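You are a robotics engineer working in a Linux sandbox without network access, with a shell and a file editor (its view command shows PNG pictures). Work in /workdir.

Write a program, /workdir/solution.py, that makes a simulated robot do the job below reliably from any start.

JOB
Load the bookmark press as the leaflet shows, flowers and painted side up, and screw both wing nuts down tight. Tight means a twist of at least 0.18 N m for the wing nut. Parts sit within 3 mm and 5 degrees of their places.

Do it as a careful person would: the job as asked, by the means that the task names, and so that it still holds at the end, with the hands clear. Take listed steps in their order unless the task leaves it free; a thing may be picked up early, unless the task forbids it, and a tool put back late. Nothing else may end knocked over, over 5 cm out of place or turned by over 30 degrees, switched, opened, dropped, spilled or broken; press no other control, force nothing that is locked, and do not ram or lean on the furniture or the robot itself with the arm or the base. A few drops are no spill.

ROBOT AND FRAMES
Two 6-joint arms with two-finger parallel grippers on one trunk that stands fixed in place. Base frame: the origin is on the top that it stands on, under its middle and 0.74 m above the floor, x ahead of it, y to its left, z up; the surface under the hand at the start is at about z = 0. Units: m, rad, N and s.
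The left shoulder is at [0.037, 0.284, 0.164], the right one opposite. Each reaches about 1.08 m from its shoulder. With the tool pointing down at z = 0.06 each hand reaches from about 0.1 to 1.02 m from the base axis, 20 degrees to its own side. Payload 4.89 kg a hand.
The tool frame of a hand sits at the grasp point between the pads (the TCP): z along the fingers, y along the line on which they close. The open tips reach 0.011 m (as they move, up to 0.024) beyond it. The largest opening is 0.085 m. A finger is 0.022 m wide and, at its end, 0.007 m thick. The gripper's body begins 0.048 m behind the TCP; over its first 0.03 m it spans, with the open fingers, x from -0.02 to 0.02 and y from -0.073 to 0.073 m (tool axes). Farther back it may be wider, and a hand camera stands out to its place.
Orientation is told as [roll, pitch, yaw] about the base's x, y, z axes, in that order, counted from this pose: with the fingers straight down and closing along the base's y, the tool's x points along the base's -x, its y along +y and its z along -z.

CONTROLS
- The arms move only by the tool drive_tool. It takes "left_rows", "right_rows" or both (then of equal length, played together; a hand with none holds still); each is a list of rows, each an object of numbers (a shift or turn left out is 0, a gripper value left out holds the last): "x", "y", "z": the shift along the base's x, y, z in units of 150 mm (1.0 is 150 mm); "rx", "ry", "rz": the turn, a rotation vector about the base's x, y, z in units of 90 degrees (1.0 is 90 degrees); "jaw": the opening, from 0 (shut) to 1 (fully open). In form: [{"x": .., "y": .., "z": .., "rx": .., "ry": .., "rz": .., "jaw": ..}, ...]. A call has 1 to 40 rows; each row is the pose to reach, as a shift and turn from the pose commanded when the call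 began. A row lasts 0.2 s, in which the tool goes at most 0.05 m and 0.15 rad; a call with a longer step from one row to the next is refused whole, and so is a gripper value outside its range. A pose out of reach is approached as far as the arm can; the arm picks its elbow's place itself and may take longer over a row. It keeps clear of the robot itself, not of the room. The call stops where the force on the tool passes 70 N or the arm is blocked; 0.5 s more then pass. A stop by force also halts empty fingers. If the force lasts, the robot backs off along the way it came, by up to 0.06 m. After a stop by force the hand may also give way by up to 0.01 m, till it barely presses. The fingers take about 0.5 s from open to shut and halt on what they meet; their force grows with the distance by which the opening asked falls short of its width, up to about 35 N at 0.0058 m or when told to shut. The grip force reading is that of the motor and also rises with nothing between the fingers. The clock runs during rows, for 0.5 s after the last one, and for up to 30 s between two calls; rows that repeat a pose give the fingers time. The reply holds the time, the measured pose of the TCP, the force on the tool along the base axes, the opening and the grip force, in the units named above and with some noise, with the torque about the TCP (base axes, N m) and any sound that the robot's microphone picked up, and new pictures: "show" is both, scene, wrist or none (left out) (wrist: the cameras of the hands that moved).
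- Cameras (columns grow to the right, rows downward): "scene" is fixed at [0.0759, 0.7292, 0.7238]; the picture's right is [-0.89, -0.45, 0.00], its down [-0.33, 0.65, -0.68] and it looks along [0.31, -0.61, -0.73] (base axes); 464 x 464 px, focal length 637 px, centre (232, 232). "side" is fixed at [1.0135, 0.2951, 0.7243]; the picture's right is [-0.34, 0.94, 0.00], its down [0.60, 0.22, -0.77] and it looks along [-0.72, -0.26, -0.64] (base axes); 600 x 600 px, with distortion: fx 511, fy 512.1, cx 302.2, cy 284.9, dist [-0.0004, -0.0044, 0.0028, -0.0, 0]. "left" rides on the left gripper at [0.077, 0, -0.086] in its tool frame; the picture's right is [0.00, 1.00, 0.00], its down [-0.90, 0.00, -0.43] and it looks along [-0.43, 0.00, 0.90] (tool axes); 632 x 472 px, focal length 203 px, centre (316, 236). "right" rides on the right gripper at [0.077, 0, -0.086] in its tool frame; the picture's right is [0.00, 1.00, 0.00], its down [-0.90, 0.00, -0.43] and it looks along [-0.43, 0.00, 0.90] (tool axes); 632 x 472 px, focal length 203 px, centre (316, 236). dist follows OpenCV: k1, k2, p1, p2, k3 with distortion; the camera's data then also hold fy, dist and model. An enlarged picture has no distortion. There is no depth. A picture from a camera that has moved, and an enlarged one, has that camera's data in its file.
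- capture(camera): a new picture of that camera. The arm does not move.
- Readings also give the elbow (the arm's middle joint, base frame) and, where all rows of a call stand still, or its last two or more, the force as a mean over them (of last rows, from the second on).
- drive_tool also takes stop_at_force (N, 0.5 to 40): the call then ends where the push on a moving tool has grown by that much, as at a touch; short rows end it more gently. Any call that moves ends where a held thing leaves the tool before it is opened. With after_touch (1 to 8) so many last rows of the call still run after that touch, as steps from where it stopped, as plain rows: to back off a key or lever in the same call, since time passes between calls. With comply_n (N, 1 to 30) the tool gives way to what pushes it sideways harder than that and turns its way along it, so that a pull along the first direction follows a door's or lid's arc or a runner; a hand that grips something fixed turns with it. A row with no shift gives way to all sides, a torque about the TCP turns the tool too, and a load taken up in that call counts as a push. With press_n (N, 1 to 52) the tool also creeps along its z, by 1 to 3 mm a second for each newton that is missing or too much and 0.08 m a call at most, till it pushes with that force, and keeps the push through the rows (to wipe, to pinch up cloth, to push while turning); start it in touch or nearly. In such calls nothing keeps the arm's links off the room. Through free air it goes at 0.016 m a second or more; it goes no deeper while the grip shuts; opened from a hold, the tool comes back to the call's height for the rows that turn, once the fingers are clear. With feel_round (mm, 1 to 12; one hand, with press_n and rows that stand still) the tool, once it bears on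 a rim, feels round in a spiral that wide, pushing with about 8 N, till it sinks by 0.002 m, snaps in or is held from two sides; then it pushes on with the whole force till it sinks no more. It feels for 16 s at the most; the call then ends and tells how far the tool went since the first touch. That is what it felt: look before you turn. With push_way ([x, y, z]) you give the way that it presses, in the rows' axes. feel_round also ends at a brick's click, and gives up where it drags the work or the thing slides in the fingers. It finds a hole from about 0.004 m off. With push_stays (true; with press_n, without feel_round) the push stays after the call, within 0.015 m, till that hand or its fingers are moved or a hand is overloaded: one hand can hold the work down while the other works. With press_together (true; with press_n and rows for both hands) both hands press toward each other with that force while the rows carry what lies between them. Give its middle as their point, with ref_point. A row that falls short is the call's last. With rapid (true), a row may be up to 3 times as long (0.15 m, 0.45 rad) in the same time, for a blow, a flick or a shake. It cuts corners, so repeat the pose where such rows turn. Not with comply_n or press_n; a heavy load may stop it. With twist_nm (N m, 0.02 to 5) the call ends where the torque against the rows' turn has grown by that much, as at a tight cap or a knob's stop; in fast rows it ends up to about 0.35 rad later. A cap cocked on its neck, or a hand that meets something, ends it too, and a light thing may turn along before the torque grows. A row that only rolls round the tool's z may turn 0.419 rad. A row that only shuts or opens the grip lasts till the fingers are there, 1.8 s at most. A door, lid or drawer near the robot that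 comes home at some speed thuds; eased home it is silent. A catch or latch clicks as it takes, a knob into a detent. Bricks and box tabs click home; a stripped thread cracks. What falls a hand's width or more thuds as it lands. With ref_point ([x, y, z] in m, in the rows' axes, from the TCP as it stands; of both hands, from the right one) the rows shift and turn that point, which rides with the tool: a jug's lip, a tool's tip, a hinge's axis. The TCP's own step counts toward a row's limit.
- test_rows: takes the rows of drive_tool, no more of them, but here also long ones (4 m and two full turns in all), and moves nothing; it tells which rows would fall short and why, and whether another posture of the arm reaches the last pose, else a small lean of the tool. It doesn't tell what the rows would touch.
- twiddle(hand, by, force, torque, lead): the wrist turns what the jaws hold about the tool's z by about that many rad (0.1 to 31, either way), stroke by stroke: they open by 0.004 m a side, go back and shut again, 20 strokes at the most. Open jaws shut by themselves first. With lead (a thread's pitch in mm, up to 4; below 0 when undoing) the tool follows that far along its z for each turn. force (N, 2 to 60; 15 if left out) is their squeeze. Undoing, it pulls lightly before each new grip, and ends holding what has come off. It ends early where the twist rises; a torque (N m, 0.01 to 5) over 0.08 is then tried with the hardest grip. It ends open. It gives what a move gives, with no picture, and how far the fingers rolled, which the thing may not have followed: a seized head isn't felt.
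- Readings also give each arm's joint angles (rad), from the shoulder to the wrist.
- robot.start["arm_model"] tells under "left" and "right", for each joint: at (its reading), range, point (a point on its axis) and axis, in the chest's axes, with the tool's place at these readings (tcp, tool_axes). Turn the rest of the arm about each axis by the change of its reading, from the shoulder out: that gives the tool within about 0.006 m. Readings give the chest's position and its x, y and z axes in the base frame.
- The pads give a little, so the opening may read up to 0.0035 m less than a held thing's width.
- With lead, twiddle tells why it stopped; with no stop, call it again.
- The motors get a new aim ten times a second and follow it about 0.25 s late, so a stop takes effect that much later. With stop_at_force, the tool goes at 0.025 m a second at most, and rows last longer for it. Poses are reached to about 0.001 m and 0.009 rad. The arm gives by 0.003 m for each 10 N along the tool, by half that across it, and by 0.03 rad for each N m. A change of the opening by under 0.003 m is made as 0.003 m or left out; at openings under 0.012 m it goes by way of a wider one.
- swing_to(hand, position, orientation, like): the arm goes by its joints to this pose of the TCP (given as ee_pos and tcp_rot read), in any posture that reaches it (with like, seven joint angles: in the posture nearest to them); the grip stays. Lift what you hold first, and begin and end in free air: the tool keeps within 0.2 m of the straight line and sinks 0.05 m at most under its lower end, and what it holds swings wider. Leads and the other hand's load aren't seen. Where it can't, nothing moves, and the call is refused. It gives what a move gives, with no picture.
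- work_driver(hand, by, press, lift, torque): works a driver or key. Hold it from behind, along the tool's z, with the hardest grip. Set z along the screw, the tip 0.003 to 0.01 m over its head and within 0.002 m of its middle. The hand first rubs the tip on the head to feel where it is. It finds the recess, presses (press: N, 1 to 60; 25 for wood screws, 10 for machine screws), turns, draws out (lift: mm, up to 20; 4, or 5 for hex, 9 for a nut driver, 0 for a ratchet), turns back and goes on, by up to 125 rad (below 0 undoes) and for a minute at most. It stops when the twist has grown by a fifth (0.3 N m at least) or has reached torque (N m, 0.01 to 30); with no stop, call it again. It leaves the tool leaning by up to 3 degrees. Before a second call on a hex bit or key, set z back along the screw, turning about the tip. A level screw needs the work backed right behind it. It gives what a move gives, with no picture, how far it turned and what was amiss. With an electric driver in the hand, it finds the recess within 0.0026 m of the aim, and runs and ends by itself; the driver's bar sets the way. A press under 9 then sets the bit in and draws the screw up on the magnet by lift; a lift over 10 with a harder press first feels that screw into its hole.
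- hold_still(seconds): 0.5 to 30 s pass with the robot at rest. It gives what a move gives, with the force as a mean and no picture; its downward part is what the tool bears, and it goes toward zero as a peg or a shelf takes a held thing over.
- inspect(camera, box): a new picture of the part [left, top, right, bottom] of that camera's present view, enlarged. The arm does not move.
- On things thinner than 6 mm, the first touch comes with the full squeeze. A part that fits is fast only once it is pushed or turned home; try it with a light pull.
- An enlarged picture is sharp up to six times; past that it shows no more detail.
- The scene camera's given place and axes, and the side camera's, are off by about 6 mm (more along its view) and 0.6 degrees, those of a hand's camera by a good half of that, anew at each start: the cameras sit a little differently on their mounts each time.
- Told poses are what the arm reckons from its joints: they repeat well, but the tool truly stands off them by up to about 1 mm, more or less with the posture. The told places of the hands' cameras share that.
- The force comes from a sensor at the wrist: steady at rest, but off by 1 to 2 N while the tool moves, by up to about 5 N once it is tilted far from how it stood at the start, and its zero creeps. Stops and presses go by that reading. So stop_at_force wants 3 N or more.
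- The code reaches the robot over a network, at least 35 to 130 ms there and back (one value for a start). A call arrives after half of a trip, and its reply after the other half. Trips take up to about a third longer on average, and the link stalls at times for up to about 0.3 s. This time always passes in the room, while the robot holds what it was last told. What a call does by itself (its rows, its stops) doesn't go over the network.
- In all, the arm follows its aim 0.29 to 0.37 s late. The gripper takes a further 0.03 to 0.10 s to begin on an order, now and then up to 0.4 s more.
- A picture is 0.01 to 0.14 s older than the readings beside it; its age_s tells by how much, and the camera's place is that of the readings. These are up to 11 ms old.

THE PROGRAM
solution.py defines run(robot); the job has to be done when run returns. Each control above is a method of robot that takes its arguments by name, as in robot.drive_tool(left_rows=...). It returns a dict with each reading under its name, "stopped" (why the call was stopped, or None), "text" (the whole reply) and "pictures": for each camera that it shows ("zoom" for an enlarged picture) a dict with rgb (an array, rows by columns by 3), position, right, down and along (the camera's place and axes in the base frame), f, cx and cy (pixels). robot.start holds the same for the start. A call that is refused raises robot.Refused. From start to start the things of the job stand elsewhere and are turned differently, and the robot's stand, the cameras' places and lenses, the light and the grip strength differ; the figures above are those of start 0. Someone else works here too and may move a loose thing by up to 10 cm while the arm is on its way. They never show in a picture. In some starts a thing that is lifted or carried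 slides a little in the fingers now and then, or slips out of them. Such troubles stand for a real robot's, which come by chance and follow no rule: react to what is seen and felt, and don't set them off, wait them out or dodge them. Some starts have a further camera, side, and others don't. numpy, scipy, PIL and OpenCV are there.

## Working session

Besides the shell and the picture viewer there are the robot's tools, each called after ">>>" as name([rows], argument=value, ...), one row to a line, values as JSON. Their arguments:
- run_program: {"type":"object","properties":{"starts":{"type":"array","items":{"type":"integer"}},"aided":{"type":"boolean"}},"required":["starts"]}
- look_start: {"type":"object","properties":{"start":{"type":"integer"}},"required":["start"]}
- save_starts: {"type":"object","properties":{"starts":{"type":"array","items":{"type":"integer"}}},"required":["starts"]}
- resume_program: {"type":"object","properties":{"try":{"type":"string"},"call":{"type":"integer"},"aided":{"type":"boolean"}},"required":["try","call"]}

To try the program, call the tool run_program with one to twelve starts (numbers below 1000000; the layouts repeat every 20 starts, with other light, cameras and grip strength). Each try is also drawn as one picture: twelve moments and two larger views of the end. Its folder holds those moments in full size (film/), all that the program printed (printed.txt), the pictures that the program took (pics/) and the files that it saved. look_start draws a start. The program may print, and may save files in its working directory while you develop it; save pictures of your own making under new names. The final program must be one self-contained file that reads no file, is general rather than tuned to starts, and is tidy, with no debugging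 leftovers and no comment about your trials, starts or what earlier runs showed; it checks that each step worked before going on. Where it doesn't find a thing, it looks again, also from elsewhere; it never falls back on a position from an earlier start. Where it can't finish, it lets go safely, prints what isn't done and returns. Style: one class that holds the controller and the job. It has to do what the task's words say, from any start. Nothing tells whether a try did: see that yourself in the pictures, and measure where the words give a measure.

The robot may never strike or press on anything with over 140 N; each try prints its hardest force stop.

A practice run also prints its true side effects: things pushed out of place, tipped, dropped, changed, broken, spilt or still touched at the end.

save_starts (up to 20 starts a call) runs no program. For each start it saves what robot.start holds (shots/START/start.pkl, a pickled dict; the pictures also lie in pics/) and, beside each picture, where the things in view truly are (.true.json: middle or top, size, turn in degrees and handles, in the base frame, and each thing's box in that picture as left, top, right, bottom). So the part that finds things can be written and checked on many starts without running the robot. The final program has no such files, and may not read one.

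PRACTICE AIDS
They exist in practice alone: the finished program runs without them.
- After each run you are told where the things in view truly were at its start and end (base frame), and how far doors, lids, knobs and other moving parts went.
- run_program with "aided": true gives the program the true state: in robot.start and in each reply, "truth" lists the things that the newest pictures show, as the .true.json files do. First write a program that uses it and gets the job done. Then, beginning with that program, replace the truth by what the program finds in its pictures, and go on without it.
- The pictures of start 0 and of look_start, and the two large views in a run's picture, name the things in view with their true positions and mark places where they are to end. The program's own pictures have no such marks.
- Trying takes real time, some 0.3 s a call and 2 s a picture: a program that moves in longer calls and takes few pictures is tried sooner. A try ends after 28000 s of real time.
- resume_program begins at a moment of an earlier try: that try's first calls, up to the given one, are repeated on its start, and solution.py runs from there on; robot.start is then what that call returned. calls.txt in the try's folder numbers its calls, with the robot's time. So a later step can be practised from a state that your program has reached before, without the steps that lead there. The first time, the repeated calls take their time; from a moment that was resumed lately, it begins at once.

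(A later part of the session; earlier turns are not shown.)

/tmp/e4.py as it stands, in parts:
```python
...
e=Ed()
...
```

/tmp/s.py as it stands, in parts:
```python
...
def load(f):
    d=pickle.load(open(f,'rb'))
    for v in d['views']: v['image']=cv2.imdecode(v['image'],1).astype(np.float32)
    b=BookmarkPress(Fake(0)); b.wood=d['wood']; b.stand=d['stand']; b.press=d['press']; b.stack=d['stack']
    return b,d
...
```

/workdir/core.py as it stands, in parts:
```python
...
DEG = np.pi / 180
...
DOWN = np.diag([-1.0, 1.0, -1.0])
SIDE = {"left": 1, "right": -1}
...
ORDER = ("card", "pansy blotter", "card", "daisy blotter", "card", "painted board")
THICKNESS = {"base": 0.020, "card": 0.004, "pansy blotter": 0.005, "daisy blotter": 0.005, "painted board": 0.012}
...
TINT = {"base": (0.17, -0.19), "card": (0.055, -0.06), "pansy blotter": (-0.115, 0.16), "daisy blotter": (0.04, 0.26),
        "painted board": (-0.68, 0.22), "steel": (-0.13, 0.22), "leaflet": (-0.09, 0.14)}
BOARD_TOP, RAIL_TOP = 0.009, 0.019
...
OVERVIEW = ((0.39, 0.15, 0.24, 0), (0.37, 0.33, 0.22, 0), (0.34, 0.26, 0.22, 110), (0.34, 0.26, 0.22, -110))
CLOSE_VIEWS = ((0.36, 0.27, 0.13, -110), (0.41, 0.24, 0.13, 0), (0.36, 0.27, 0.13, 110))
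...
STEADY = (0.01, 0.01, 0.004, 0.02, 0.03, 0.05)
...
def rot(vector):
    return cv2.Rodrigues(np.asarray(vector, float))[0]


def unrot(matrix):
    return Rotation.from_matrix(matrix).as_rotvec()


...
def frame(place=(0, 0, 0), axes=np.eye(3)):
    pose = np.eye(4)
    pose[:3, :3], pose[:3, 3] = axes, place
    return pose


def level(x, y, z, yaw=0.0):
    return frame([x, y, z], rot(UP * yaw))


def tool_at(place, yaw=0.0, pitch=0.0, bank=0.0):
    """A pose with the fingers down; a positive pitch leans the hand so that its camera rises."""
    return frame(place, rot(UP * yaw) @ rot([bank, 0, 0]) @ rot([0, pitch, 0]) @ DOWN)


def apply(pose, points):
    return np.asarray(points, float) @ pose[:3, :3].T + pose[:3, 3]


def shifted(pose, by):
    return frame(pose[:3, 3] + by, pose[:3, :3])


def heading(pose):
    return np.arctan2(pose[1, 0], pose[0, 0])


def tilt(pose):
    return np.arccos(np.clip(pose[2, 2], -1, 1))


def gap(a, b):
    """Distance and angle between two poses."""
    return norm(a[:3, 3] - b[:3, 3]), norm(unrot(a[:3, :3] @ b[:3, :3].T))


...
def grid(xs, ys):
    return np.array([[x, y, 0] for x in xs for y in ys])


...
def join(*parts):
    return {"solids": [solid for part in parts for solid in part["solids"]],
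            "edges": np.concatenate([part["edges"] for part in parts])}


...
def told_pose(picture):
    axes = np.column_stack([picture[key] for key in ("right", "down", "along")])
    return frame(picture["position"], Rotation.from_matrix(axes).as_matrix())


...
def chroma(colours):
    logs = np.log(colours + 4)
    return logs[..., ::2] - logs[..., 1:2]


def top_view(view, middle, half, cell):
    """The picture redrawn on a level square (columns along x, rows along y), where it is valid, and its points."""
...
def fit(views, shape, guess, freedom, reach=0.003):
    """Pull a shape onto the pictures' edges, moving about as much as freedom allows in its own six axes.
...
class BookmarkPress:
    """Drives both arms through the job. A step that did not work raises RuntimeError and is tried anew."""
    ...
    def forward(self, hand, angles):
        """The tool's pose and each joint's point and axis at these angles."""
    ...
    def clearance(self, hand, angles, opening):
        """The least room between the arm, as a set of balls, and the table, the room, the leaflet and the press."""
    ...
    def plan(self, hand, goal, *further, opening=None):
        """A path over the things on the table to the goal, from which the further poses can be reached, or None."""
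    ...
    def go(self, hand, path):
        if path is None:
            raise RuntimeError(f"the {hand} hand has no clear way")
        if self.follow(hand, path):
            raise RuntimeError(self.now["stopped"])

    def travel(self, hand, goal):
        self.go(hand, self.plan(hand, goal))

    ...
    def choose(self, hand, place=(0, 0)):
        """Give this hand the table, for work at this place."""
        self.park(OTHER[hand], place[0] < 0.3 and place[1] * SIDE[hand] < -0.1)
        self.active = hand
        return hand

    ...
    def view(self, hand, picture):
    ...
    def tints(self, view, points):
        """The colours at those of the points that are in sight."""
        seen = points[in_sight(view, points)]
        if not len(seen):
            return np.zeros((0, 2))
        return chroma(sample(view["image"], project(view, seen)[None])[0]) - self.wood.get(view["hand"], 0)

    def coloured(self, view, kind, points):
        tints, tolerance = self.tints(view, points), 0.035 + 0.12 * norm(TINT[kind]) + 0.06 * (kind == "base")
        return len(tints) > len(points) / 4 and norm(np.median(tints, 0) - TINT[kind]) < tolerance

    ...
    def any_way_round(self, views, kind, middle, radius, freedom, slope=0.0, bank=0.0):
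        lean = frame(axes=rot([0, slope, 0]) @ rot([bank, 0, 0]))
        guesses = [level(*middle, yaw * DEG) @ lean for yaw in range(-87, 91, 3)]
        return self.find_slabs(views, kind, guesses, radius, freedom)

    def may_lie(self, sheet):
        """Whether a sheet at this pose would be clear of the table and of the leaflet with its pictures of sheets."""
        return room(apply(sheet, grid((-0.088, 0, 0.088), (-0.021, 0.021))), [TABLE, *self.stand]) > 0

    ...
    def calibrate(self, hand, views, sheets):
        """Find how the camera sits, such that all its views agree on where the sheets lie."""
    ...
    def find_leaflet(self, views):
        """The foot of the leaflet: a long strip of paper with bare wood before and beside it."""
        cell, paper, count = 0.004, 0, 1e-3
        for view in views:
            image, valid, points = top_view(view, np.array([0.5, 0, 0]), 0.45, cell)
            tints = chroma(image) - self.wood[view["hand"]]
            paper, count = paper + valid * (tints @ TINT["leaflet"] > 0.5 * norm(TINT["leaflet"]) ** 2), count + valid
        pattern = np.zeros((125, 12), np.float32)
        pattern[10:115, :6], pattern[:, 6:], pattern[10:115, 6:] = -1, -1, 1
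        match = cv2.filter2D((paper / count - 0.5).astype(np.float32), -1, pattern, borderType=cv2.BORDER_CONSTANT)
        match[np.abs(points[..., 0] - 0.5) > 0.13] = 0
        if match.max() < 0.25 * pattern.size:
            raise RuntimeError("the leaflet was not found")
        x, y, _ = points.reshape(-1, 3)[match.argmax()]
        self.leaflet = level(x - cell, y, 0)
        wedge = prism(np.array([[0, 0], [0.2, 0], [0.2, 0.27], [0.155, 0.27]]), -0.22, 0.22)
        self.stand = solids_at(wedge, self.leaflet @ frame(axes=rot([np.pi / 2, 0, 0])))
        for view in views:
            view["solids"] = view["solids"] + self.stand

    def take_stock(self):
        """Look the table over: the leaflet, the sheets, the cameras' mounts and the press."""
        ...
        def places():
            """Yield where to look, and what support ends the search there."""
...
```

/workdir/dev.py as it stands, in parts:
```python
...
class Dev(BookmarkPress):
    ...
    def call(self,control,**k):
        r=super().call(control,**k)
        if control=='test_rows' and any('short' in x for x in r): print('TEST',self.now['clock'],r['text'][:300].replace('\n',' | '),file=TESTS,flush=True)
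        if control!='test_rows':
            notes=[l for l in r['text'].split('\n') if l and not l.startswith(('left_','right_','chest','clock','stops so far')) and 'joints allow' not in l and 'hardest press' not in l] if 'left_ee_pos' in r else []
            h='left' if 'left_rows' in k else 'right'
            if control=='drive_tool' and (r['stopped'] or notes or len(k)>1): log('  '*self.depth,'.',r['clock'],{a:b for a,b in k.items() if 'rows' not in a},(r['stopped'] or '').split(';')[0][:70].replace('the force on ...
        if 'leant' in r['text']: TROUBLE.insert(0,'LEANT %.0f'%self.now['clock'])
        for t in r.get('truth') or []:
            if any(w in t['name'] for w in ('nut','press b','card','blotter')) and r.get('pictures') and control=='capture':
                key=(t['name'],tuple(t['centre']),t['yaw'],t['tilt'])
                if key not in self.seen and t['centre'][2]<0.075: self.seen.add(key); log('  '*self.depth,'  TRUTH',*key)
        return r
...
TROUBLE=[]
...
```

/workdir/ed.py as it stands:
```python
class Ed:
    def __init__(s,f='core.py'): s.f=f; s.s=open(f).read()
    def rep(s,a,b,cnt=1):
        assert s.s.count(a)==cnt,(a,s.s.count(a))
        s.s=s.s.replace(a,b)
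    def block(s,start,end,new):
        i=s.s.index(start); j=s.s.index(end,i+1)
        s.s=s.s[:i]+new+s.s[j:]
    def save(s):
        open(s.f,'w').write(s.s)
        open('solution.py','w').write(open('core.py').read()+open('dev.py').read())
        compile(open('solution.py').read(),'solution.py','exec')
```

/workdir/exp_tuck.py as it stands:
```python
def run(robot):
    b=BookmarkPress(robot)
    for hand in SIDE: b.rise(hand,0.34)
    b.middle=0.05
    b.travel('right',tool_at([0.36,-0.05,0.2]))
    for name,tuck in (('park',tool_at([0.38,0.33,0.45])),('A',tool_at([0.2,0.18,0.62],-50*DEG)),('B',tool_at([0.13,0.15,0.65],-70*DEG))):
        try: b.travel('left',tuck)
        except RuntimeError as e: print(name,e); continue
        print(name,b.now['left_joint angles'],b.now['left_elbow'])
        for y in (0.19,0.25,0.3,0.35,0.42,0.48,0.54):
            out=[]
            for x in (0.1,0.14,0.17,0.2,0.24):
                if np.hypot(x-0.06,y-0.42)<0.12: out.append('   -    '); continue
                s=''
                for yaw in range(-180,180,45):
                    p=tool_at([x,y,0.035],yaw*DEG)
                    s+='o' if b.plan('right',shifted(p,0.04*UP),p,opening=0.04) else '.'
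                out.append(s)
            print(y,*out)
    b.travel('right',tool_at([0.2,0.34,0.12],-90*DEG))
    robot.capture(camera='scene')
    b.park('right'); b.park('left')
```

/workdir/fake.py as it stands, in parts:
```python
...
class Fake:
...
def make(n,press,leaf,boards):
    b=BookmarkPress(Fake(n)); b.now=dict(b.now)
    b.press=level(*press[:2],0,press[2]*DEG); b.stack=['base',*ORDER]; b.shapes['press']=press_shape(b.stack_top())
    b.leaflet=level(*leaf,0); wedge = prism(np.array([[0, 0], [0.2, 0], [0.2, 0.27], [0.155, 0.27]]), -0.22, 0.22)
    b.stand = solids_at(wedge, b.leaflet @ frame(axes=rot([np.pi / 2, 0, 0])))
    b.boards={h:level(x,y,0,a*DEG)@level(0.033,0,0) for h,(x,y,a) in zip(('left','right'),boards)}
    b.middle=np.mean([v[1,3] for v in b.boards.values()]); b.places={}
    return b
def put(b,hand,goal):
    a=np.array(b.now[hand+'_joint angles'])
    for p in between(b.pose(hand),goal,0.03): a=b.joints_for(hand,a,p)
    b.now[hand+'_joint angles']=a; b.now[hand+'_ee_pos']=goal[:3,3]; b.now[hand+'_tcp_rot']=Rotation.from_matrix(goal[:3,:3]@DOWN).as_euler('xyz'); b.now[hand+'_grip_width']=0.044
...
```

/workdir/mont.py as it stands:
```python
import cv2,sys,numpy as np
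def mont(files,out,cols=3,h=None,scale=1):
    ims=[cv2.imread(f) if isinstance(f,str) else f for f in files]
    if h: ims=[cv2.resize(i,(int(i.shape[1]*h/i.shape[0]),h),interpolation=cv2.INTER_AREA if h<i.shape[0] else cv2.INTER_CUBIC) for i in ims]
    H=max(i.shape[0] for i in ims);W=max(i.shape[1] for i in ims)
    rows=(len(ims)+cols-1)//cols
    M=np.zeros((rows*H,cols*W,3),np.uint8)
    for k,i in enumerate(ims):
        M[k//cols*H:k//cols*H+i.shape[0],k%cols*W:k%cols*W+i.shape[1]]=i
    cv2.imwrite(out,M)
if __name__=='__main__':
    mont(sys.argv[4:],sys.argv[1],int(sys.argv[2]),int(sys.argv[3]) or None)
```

```bash
cd /workdir && ls runs/047_start300 runs/047_start300/pics | head -30; ls runs/047_start300/pics/*left.png | head -8; cat runs/047_start300/pics/$(ls runs/047_start300/pics | grep left.json | sed -n 2p) | head -c 900; echo; tail -25 runs/047_start308/calls.txt; grep -v "s drive_tool$\|s test_rows$\|s capture$\|s inspect$" runs/047_start302/calls.txt | head
```

```text
runs/047_start300:
calls.txt
film
film.png
pics
printed.txt
solution.py

runs/047_start300/pics:
000_left.json
000_left.png
000_right.json
000_right.png
000_scene.json
000_scene.png
000_side.json
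000_side.png
009_left.json
009_left.png
013_left.json
013_left.png
016_left.json
016_left.png
020_left.json
020_left.png
023_left.json
023_left.png
027_left.json
027_left.png
030_left.json
runs/047_start300/pics/000_left.png
runs/047_start300/pics/009_left.png
runs/047_start300/pics/013_left.png
runs/047_start300/pics/016_left.png
runs/047_start300/pics/020_left.png
runs/047_start300/pics/023_left.png
runs/047_start300/pics/027_left.png
runs/047_start300/pics/030_left.png
{"position": [0.3132, 0.1503, 0.3256], "right": [-0.0014, 1.0, -0.0013], "down": [0.903, 0.0019, 0.4295], "along": [0.4295, -0.0006, -0.903], "f": 203.2, "cx": 316.0, "cy": 236.0, "age_s": 0.086}
275 342.2 s drive_tool
276 343.3 s drive_tool
277 344.6 s drive_tool
278 345.7 s drive_tool
279 346.9 s drive_tool
280 348.1 s drive_tool
281 349.4 s drive_tool
282 350.5 s drive_tool
283 351.7 s drive_tool
284 352.9 s drive_tool
285 354.1 s drive_tool
286 355.3 s drive_tool
287 356.5 s drive_tool
288 357.7 s drive_tool
289 358.9 s drive_tool
290 360.1 s drive_tool
291 361.3 s drive_tool
292 362.5 s drive_tool
293 363.7 s drive_tool
294 364.9 s drive_tool
295 366.1 s drive_tool
296 367.3 s drive_tool
297 368.5 s drive_tool
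298 369.6 s drive_tool
299 370.8 s drive_tool
```

```bash
cd /workdir && python3 mont.py v/m300.jpg 3 330 $(ls runs/047_start300/pics/*left.png | sed -n '2,8p') $(ls runs/047_start300/pics/*right.png | sed -n '2,3p'); sed -n 245,276p runs/047_start308/calls.txt | tr '\n' ';'; ls runs/047_start308/pics | tail -8
```

```text
245 314.9 s drive_tool;246 316.1 s drive_tool;247 318.1 s drive_tool;248 319.7 s drive_tool;249 319.7 s test_rows;250 322.7 s drive_tool;251 322.8 s capture;252 322.9 s inspect;253 322.9 s inspect;254 323.0 s inspect;255 323.2 s inspect;256 323.3 s test_rows;257 327.1 s drive_tool;258 327.1 s capture;259 327.2 s inspect;260 327.3 s inspect;261 328.5 s drive_tool;262 329.6 s drive_tool;263 330.8 s drive_tool;264 331.9 s drive_tool;265 335.3 s drive_tool;266 337.3 s drive_tool;267 337.3 s capture;268 337.4 s inspect;269 338.8 s drive_tool;270 338.9 s test_rows;271 340.6 s drive_tool;272 340.7 s capture;273 340.8 s inspect;274 340.9 s inspect;275 342.2 s drive_tool;276 343.3 s drive_tool;300_zoom.json
300_zoom.png
304_left.json
304_left.png
305_zoom.json
305_zoom.png
306_zoom.json
306_zoom.png
```

View /workdir/v/m300.jpg

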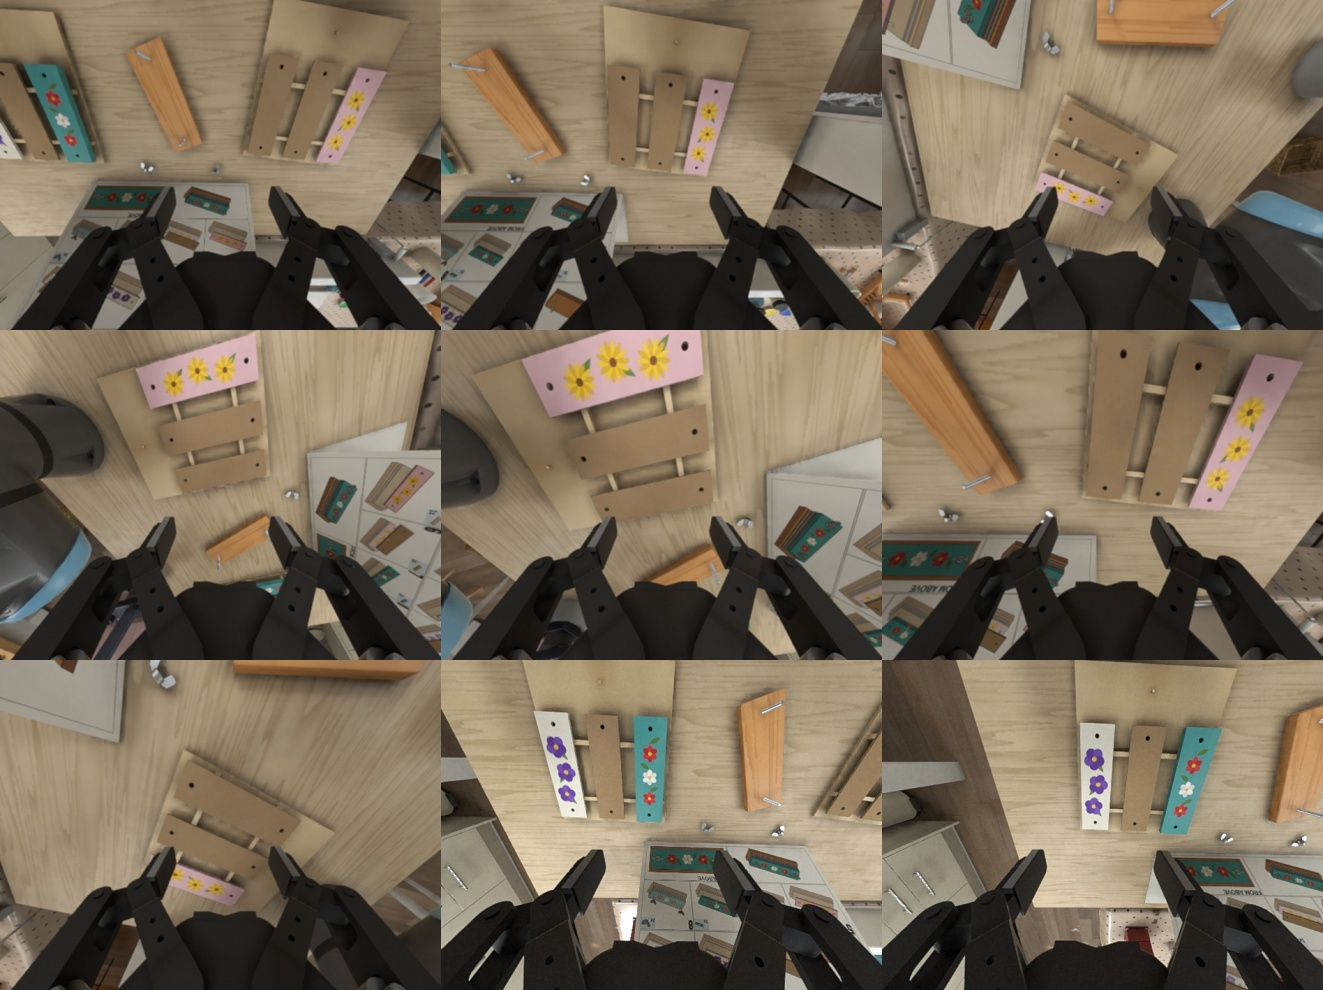

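View /workdir/runs/047_start308/film.png

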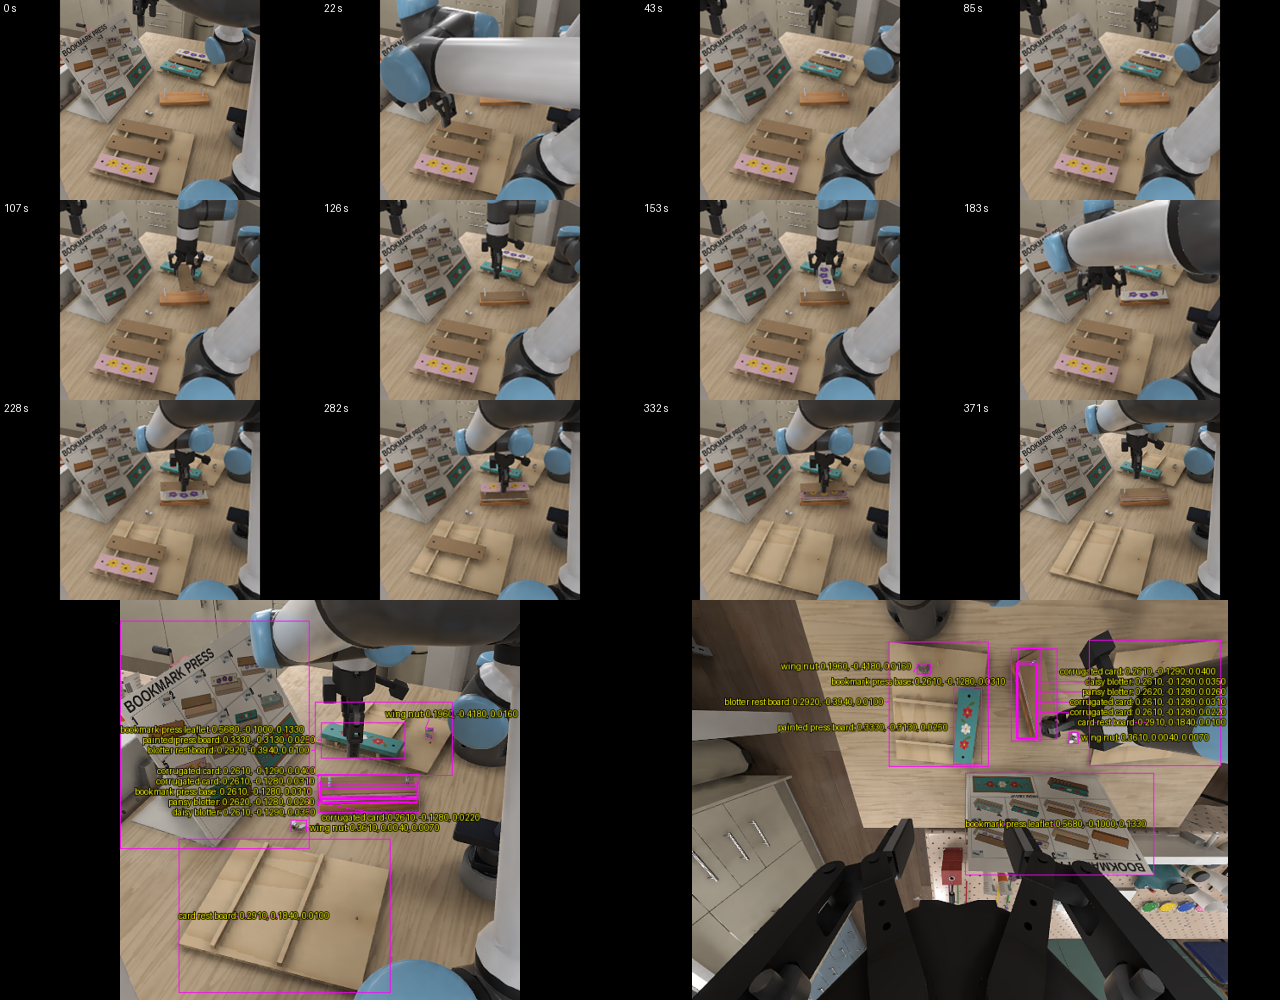

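```bash
cd /workdir && cat > rp.py <<'EOF'
"""offline replay of the survey of a run"""
import json,glob,sys
from fake import *
def pic(f):
    p=json.load(open(f[:-4]+'.json')); p['rgb']=cv2.imread(f)[...,::-1].copy(); return p
def surveys(run):
    b=BookmarkPress(Fake(0)); b.now=dict(b.now); S={}
    for hand in SIDE:
        S[hand]=[]
        for f in sorted(glob.glob(f'runs/{run}/pics/*_{hand}.png'),key=lambda f:int(f.split('/')[-1].split('_')[0]))[1:8]:
            p=pic(f); tool=told_pose(p)@inv(b.mount[hand])
            b.now[hand+'_ee_pos']=tool[:3,3]; b.now[hand+'_tcp_rot']=Rotation.from_matrix(tool[:3,:3]@DOWN).as_euler('xyz'); b.now[hand+'_grip_width']=0.085
            S[hand].append(b.view(hand,p))
    return b,S
def br(x): return None if x is None else ((x[:3,3]*1000).round().astype(int).tolist(),round(heading(x)/DEG),round(tilt(x)/DEG))
if __name__=='__main__':
    b,S=surveys(sys.argv[1])
    for hand,views in S.items():
        table = grid(np.arange(0.14, 0.46, 0.01), SIDE[hand] * np.arange(-0.1, 0.45, 0.01))
        b.wood[hand] = np.median(np.vstack([b.tints(view, table) for view in views[:4]]), 0)
    print(b.wood)
    border = grid(np.linspace(-0.088, 0.088, 23), (-0.022, 0.022))
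    for kind,p in (('card',level(0.337,0.252,0.023,-7*DEG)),('card',level(0.348,0.335,0.023,-7*DEG)),('daisy blotter',level(0.358,0.419,0.024,-7*DEG))):
        for v in S['left']:
            q,s=fit([v],b.shapes[kind],p,STEADY,0.012); t=b.tints(v,apply(q,border))
            print(kind,br(q),round(float(s),2),len(t),np.median(t,0).round(3) if len(t) else None,b.coloured(v,kind,apply(q,border)))
EOF
python3 rp.py 047_start300
cat > t14.py <<'EOF'
from fake import *
for mid in (-0.11,-0.05,0,0.1):
    b=make(8,(0.261,mid-0.02,25),(0.47,mid),((0.291,mid+0.29,6),(0.292,mid-0.29,-6)))
    out=[]
    for name,g in [('park',tool_at([0.38,0.33,0.45])),('tuck',tool_at([0.13,0.15,0.64],-70*DEG))]+[(f'v{i}',tool_at([x,y,z],yaw*DEG)) for i,(x,y,z,yaw) in enumerate(OVERVIEW+CLOSE_VIEWS)]:
        b.now=dict(b.robot.start); put(b,'left',tool_at([0.36,0.15,0.34])); put(b,'left',g)
        a=np.array(b.now['left_joint angles']); _,P,_=b.forward('left',a)
        out.append((name,round(float(b.clearance('left',a,0.085)),3)))
        if name=='park': pk=P[2:6].round(2).tolist()
    print(mid,out,pk)
EOF
python3 t14.py
```

```text
{'left': array([ 0.13823652, -0.2383914 ], dtype=float32), 'right': array([ 0.10896254, -0.22148585], dtype=float32)}
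card ([337, 251, 22], -7, 0) 0.46 46 [ 0.05  -0.052] True
card ([337, 254, 24], -7, 1) 0.5 46 [ 0.05 -0.05] True
card ([336, 254, 16], -7, 0) 0.6 46 [ 0.049 -0.051] True
card ([337, 249, 17], -7, 0) 0.52 46 [ 0.049 -0.053] True
card ([336, 251, 21], -7, 0) 0.38 44 [ 0.049 -0.049] True
card ([336, 252, 22], -7, 0) 0.44 45 [ 0.052 -0.052] True
card ([336, 254, 16], -7, 0) 0.51 46 [ 0.052 -0.051] True
card ([347, 332, 22], -7, 0) 0.39 46 [ 0.046 -0.051] True
card ([352, 336, 20], -7, 1) 0.48 46 [ 0.046 -0.052] True
card ([346, 337, 17], -7, 0) 0.55 46 [ 0.043 -0.05 ] True
card ([347, 332, 16], -7, 0) 0.59 46 [ 0.046 -0.052] True
card ([348, 332, 15], -7, 0) 0.68 46 [ 0.048 -0.051] True
card ([348, 335, 20], -7, 1) 0.37 46 [ 0.046 -0.054] True
card ([345, 336, 17], -7, 1) 0.46 46 [ 0.046 -0.054] True
daisy blotter ([359, 414, 20], -7, 1) 0.53 46 [0.047 0.261] True
daisy blotter ([361, 419, 17], -7, 0) 0.69 46 [0.048 0.26 ] True
daisy blotter ([357, 418, 18], -7, 1) 0.6 42 [0.045 0.258] True
daisy blotter ([358, 415, 16], -7, 0) 0.71 46 [0.045 0.263] True
daisy blotter ([358, 415, 18], -7, 0) 0.44 38 [0.047 0.262] True
daisy blotter ([358, 415, 22], -7, 1) 0.44 46 [0.048 0.262] True
daisy blotter ([359, 414, 21], -7, 0) 0.62 34 [0.049 0.257] True
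-0.11 [('park', -0.027), ('tuck', 0.06), ('v0', 0.042), ('v1', -0.026), ('v2', 0.011), ('v3', 0.011), ('v4', 0.008), ('v5', 0.015), ('v6', 0.008)] [[0.08, 0.28, 0.16], [-0.1, 0.39, 0.56], [0.26, 0.44, 0.69], [0.28, 0.32, 0.69]]
-0.05 [('park', 0.033), ('tuck', 0.095), ('v0', 0.089), ('v1', 0.034), ('v2', 0.071), ('v3', 0.071), ('v4', 0.068), ('v5', 0.075), ('v6', 0.068)] [[0.08, 0.28, 0.16], [-0.1, 0.39, 0.56], [0.26, 0.44, 0.69], [0.28, 0.32, 0.69]]
0 [('park', 0.083), ('tuck', 0.125), ('v0', 0.118), ('v1', 0.084), ('v2', 0.112), ('v3', 0.112), ('v4', 0.11), ('v5', 0.104), ('v6', 0.11)] [[0.08, 0.28, 0.16], [-0.1, 0.39, 0.56], [0.26, 0.44, 0.69], [0.28, 0.32, 0.69]]
0.1 [('park', 0.183), ('tuck', 0.171), ('v0', 0.178), ('v1', 0.179), ('v2', 0.172), ('v3', 0.172), ('v4', 0.089), ('v5', 0.089), ('v6', 0.089)] [[0.08, 0.28, 0.16], [-0.1, 0.39, 0.56], [0.26, 0.44, 0.69], [0.28, 0.32, 0.69]]
```

```bash
cd /workdir && grep -l "leant" runs/*/log.txt | head; cat blur.py | head -40; cat > t15.py <<'EOF'
from rp import *
b,S=surveys(sys.argv[1]); hand='left'; views=S[hand]
for h,vs in S.items():
    table = grid(np.arange(0.14, 0.46, 0.01), SIDE[h] * np.arange(-0.1, 0.45, 0.01))
    b.wood[h] = np.median(np.vstack([b.tints(view, table) for view in vs[:4]]), 0)
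b.find_leaflet([v for vs in S.values() for v in vs[:4]])
m0=b.mount[hand].copy()
for rnd in range(3):
    found=[]
    for (i,view), kind in itertools.product(enumerate(views), sorted(set(ORDER))):
        for pose, support in b.any_way_round([view], kind, (0.34, 0.3 * SIDE[hand], RAIL_TOP + THICKNESS[kind]), 0.24, STEADY):
            if b.may_lie(pose): found.append((i,kind,pose,support))
    print(rnd,[(i,k[:4],br(p)[0],round(float(s),2)) for i,k,p,s in found])
    sheets=[]
    for i,k,p,s in sorted(found,key=lambda f:-f[3]):
        if s>0.52 and all(gap(p,o)[0]>0.05 for _,o in sheets): sheets.append((k,p))
    try: sheets=b.calibrate(hand,views,sheets); print([(k,br(p)) for k,p in sheets]); e=inv(m0)@b.mount[hand]; print((e[:3,3]*1000).round(1),(unrot(e[:3,:3])/DEG).round(2))
    except RuntimeError as e: print(e); break
EOF
python3 t15.py 047_start300
```

```text
runs/040_start9/log.txt
import pickle,glob,numpy as np,cv2,sys
R=[]
for d in glob.glob('shots/*/start.pkl'):
    s=pickle.load(open(d,'rb')); n=int(d.split('/')[1])
    for h in ('left','right'):
        g=s['pictures'][h]['rgb'].astype(np.float32); L=g.mean(2)
        def gm(x): return np.hypot(cv2.Sobel(x,5,1,0),cv2.Sobel(x,5,0,1))
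        a,b=gm(cv2.GaussianBlur(L,(0,0),0.5)),gm(cv2.GaussianBlur(L,(0,0),2))
        m=b>np.percentile(b,99)
        sharp=np.median(a[m]/b[m])
        noise=np.median(np.abs(L-cv2.blur(L,(3,3)))[(b<20)&(L>80)]) if ((b<20)&(L>80)).any() else 0
        R.append((round(float(sharp),2),round(float(noise),2),int(np.percentile(L,75)),n,h[0]))
print('blurriest',sorted(R)[:10]); print('median',np.median([r[:3] for r in R],0))
print('noisiest',sorted(R,key=lambda r:-r[1]/r[2])[:8]); print('darkest',sorted(R,key=lambda r:r[2])[:5]); print('brightest',sorted(R,key=lambda r:-r[2])[:5]); print([r for r in R if r[3]==14])
0 [(0, 'card', [340, 252, 16], 0.53), (0, 'dais', [362, 411, 23], 0.55), (1, 'card', [337, 254, 23], 0.47), (1, 'card', [352, 335, 20], 0.46), (1, 'dais', [362, 419, 17], 0.68), (2, 'card', [336, 254, 16], 0.6), (2, 'card', [346, 336, 17], 0.54), (2, 'dais', [358, 416, 21], 0.54), (3, 'card', [347, 332, 17], 0.52), (3, 'card', [334, 250, 24], 0.51), (3, 'dais', [358, 415, 16], 0.71), (5, 'dais', [357, 415, 21], 0.56), (6, 'card', [342, 252, 24], 0.49), (6, 'dais', [360, 413, 22], 0.61)]
[('daisy blotter', ([358, 418, 24], -7, 0)), ('card', ([337, 252, 23], -7, 0)), ('card', ([348, 335, 23], -7, 0))]
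[-2.6  1.2 -9. ] [0.04 0.29 0.19]
1 [(0, 'card', [337, 252, 22], 0.59), (0, 'card', [348, 335, 23], 0.57), (0, 'dais', [358, 417, 25], 0.65), (1, 'card', [348, 335, 22], 0.65), (1, 'card', [337, 251, 22], 0.61), (1, 'dais', [358, 419, 25], 0.71), (2, 'card', [338, 252, 23], 0.63), (2, 'card', [348, 336, 22], 0.58), (2, 'dais', [358, 418, 24], 0.63), (3, 'card', [348, 335, 22], 0.67), (3, 'card', [337, 251, 23], 0.59), (3, 'dais', [358, 418, 24], 0.73), (4, 'card', [348, 335, 23], 0.7), (4, 'card', [337, 252, 23], 0.54), (4, 'dais', [359, 419, 24], 0.65), (5, 'card', [337, 252, 23], 0.68), (5, 'card', [348, 335, 23], 0.6), (5, 'dais', [358, 418, 24], 0.77), (6, 'card', [338, 252, 23], 0.65), (6, 'card', [348, 335, 23], 0.56), (6, 'dais', [359, 417, 25], 0.61)]
[('daisy blotter', ([358, 418, 24], -7, 0)), ('card', ([348, 335, 23], -7, 0)), ('card', ([337, 252, 23], -7, 0))]
[-2.6  1.2 -9.1] [0.04 0.3  0.19]
2 [(0, 'card', [337, 252, 22], 0.59), (0, 'card', [348, 335, 23], 0.57), (0, 'dais', [358, 417, 25], 0.65), (1, 'card', [348, 335, 22], 0.65), (1, 'card', [337, 251, 22], 0.61), (1, 'dais', [358, 419, 25], 0.71), (2, 'card', [338, 252, 22], 0.63), (2, 'card', [348, 336, 22], 0.58), (2, 'dais', [358, 418, 24], 0.63), (3, 'card', [348, 335, 22], 0.67), (3, 'card', [337, 251, 23], 0.59), (3, 'dais', [358, 418, 24], 0.72), (4, 'card', [348, 335, 23], 0.7), (4, 'card', [337, 252, 23], 0.54), (4, 'dais', [359, 419, 24], 0.65), (5, 'card', [337, 252, 23], 0.69), (5, 'card', [348, 335, 23], 0.6), (5, 'dais', [358, 418, 24], 0.77), (6, 'card', [338, 252, 23], 0.65), (6, 'card', [348, 335, 23], 0.56), (6, 'dais', [358, 417, 25], 0.61)]
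[('daisy blotter', ([358, 418, 24], -7, 0)), ('card', ([348, 335, 23], -7, 0)), ('card', ([337, 252, 23], -7, 0))]
[-2.6  1.2 -9.1] [0.04 0.3  0.19]
```

```bash
cd /workdir && cp core.py v/core_047.py && cat > e1.py <<'EOF'
from ed import Ed
e=Ed()
e.rep('''        self.middle = 0.0         # y of the table's middle
''','''        self.middle = -0.12       # y of the table's middle; till it is measured, the wall is taken to be near
''')
e.rep('''    def move(self, hand, goal):''','''    def travel_near(self, hand, goal):
        """Travel to a pose that need not be met exactly: if it is barred, to one farther in or ahead."""
        shifts = ([x, -y * SIDE[hand], 0] for y in (0, 0.04, 0.08, 0.12) for x in (0, 0.04))
        self.go(hand, next(filter(None, (self.plan(hand, shifted(goal, shift)) for shift in shifts)), None))

    def move(self, hand, goal):''')
e.block('''        rests = [tool_at([0.13, 0.15 * SIDE[hand], 0.64]''','''    def choose(self''','''        side = SIDE[hand]
        rest = tool_at([0.13, 0.15 * side, 0.64], -70 * DEG * side) if tucked else tool_at([0.38, 0.33 * side, 0.45])
        if self.pose(hand)[2, 3] < rest[2, 3] - 0.01:
            self.travel_near(hand, rest)

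''')
e.rep("self.travel(hand, tool_at([x, y * SIDE[hand], z], yaw * DEG * SIDE[hand]))","self.travel_near(hand, tool_at([x, y * SIDE[hand], z], yaw * DEG * SIDE[hand]))")
e.rep("self.travel(hand, tool_at([x, y, 0.17], yaw))","self.travel_near(hand, tool_at([x, y, 0.17], yaw))")
e.rep("if len(marks) < 8:","if len(marks) < 6:")
e.rep('''        return [(kind, pose) for (kind, _), pose in zip(sheets, poses)]
''','''        counts = np.bincount([mark[1] for mark in marks], minlength=len(sheets))
        return [(kind, pose) for (kind, _), pose, count in zip(sheets, poses, counts) if count > 2]
''')
e.rep('''    def calibrate(self, hand, views, sheets):
        """Find how the camera sits, such that all its views agree on where the sheets lie."""
        marks = []
''','''    def find_on_rails(self, hand, views, depth_errors):
        """(kind, pose) of the sheets on this hand's side, for a camera that may be off by these lengths."""
        sightings, sheets = [], []
        for view, kind, error in itertools.product(views, sorted(set(ORDER)), depth_errors):
            middle = 0.34, 0.3 * SIDE[hand], RAIL_TOP + THICKNESS[kind] + error
            sightings += [(kind, *match) for match in self.any_way_round([view], kind, middle, 0.24, STEADY)]
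        for kind, pose, support in sorted(sightings, key=lambda sighting: -sighting[2]):
            if support > 0.55 and self.may_lie(pose) and all(gap(pose, old)[0] > 0.05 for _, old in sheets):
                sheets.append((kind, pose))
        return sheets

    def calibrate(self, hand, views, sheets):
        """Find how the camera sits, such that its views agree on where the sheets lie. Returns those seen often."""
        marks = []
''')
e.block('''            sheets = []
            for view, kind in itertools.product(views[:2] + views[-2:-1]''','''            guesses = [pose @ level(0, y, -pose[2, 3])''','''            self.calibrate(hand, views, self.find_on_rails(hand, views[1:4:2], (-0.01, 0, 0.01)))
            sheets = self.calibrate(hand, views, self.find_on_rails(hand, views[:2] + views[4:6], (0,)))
''')
e.save()
EOF
python3 e1.py && cat > t16.py <<'EOF'
from rp import *
import time
rng=np.random.default_rng(int(sys.argv[1]))
for run in sys.argv[2:]:
    out=[]
    for trial in range(2):
        b,S=surveys(run); m0={h:m.copy() for h,m in b.mount.items()}
        if trial:
            for h in SIDE:
                # put the camera's believed place 15 mm off along its view, and off sideways too
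                want=frame([*rng.normal(size=2)*0.006,rng.choice([-1,1])*0.015],rot(rng.normal(size=3)*0.6*DEG))
                new=ref[h]@want
                for v in S[h]: v['camera']=v['camera']@inv(b.mount[h])@new; v['image']=cv2.GaussianBlur(v['image'],(0,0),0.7)
                b.mount[h]=new
        b.survey=lambda hand,st: S[hand]
        t=time.time()
        try: b.take_stock()
        except RuntimeError as e: out.append(str(e)); ref=b.mount; continue
        if not trial: ref={h:m.copy() for h,m in b.mount.items()}; out.append([((inv(m0[h])@b.mount[h])[:3,3]*1000).round().astype(int).tolist() for h in SIDE])
        else: out.append([(round(gap(ref[h],b.mount[h])[0]*1000,2),round(gap(ref[h],b.mount[h])[1]/DEG,2)) for h in SIDE])
        out.append((''.join(str(len(v)) for v in b.places.values()),round(time.time()-t)))
    print(run[-3:],out,flush=True)
EOF
(OMP_NUM_THREADS=1 python3 t16.py 1 047_start30{0,1,2,3,4} > /tmp/a.txt 2>&1 & OMP_NUM_THREADS=1 python3 t16.py 2 047_start30{5,6,7,8,9} > /tmp/b.txt 2>&1; wait); cat /tmp/a.txt /tmp/b.txt | cut -c1-220 | sed 's/np.float64//g'
```

```text
300 [[[-3, 1, -9], [2, 1, 10]], ('3111', 33), [((0.08), (0.01)), ((0.04), (0.01))], ('3111', 31)]
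301 [[[2, -2, 3], [-1, 3, -1]], ('3111', 29), [((0.05), (0.01)), ((0.03), (0.0))], ('3111', 29)]
302 [[[0, -3, -9], [1, 0, 2]], ('3111', 30), 'the leaflet was not found']
303 [[[-2, -1, 8], [-1, 1, -6]], ('3111', 30), 'the leaflet was not found']
304 [[[2, 4, -4], [0, -1, -3]], ('3111', 31), [((0.12), (0.02)), ((0.04), (0.01))], ('3111', 30)]
305 [[[-4, 3, -2], [-1, 0, 2]], ('3111', 33), [((0.04), (0.01)), ((0.04), (0.01))], ('3111', 31)]
306 [[[0, 3, 3], [-2, -3, 7]], ('3111', 31), [((0.05), (0.01)), ((0.04), (0.01))], ('3111', 30)]
307 [[[-4, -1, 2], [0, -2, 0]], ('3111', 30), 'the leaflet was not found']
308 [[[-1, 1, 0], [0, 3, -7]], ('3111', 29), 'the leaflet was not found']
309 [[[-2, -2, -1], [-2, -1, -5]], ('3111', 31), [((0.08), (0.02)), ((0.08), (0.02))], ('3111', 30)]
```

```bash
cd /workdir && cat > t17.py <<'EOF'
from rp import *
rng=np.random.default_rng(1)
def leaf(b,views):
    cell, paper, count = 0.004, 0, 1e-3
    for view in views:
        image, valid, points = top_view(view, np.array([0.5, 0, 0]), 0.45, cell)
        tints = chroma(image) - b.wood[view["hand"]]
        paper, count = paper + valid * (tints @ TINT["leaflet"] > 0.5 * norm(TINT["leaflet"]) ** 2), count + valid
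    pattern = np.zeros((125, 12), np.float32)
    pattern[10:115, :6], pattern[:, 6:], pattern[10:115, 6:] = -1, -1, 1
    match = cv2.filter2D((paper / count - 0.5).astype(np.float32), -1, pattern, borderType=cv2.BORDER_CONSTANT)
    match[np.abs(points[..., 0] - 0.5) > 0.13] = 0
    x, y, _ = points.reshape(-1, 3)[match.argmax()]
    return round(float(match.max()/pattern.size),3),round(float(x-cell),3),round(float(y),3),paper/count
ims=[]
for n in range(300,310):
    b,S=surveys(f'047_start{n}')
    for h,vs in S.items():
        table = grid(np.arange(0.14, 0.46, 0.01), SIDE[h] * np.arange(-0.1, 0.45, 0.01))
        b.wood[h] = np.median(np.vstack([b.tints(view, table) for view in vs[:4]]), 0)
    r=leaf(b,[v for vs in S.values() for v in vs[:4]]); print(n,r[:3]); ims.append((r[3][::-1,50:190]*255).astype(np.uint8))
cv2.imwrite('v/t17.png',np.hstack(ims))
EOF
python3 t17.py
```

```text
300 (0.323, 0.514, 0.018)
301 (0.318, 0.462, 0.038)
302 (0.295, 0.51, 0.046)
303 (0.287, 0.514, 0.074)
304 (0.313, 0.506, 0.054)
305 (0.297, 0.514, 0.01)
306 (0.276, 0.466, -0.046)
307 (0.34, 0.51, -0.07)
308 (0.321, 0.466, -0.098)
309 (0.309, 0.458, -0.05)
```

View /workdir/v/t17.png

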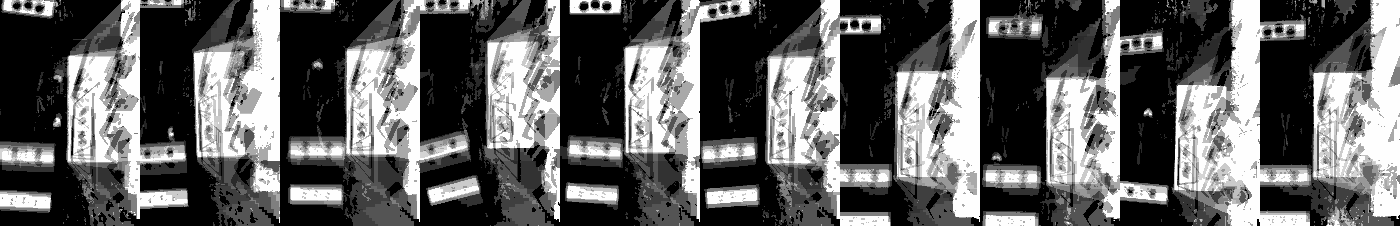

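```bash
cd /workdir && cat > e1.py <<'EOF'
from ed import Ed
e=Ed()
e.rep("match.max() < 0.25 * pattern.size","match.max() < 0.15 * pattern.size")
e.save()
e=Ed('dev.py')
e.rep('''        if 'leant' in r['text']:''','''        if r.get('stopped') and not any(a in k for a in ('stop_at_force','twist_nm')) and 'left the tool' not in r['stopped']: TROUBLE.insert(0,'FORCE %.0f'%self.now['clock'])
        if 'leant' in r['text']:''')
e.save()
EOF
python3 e1.py && OMP_NUM_THREADS=1 python3 t16.py 1 047_start30{2,3} | sed 's/np.float64//g'; grep -n "SCENARIO=" dev.py
```

```text
302 [[[0, -3, -9], [1, 0, 2]], ('3111', 31), [((0.06), (0.02)), ((0.03), (0.01))], ('3111', 27)]
303 [[[-2, -1, 8], [-1, 1, -6]], ('3111', 28), [((0.06), (0.01)), ((0.1), (0.02))], ('3111', 31)]
118:SCENARIO=None
```

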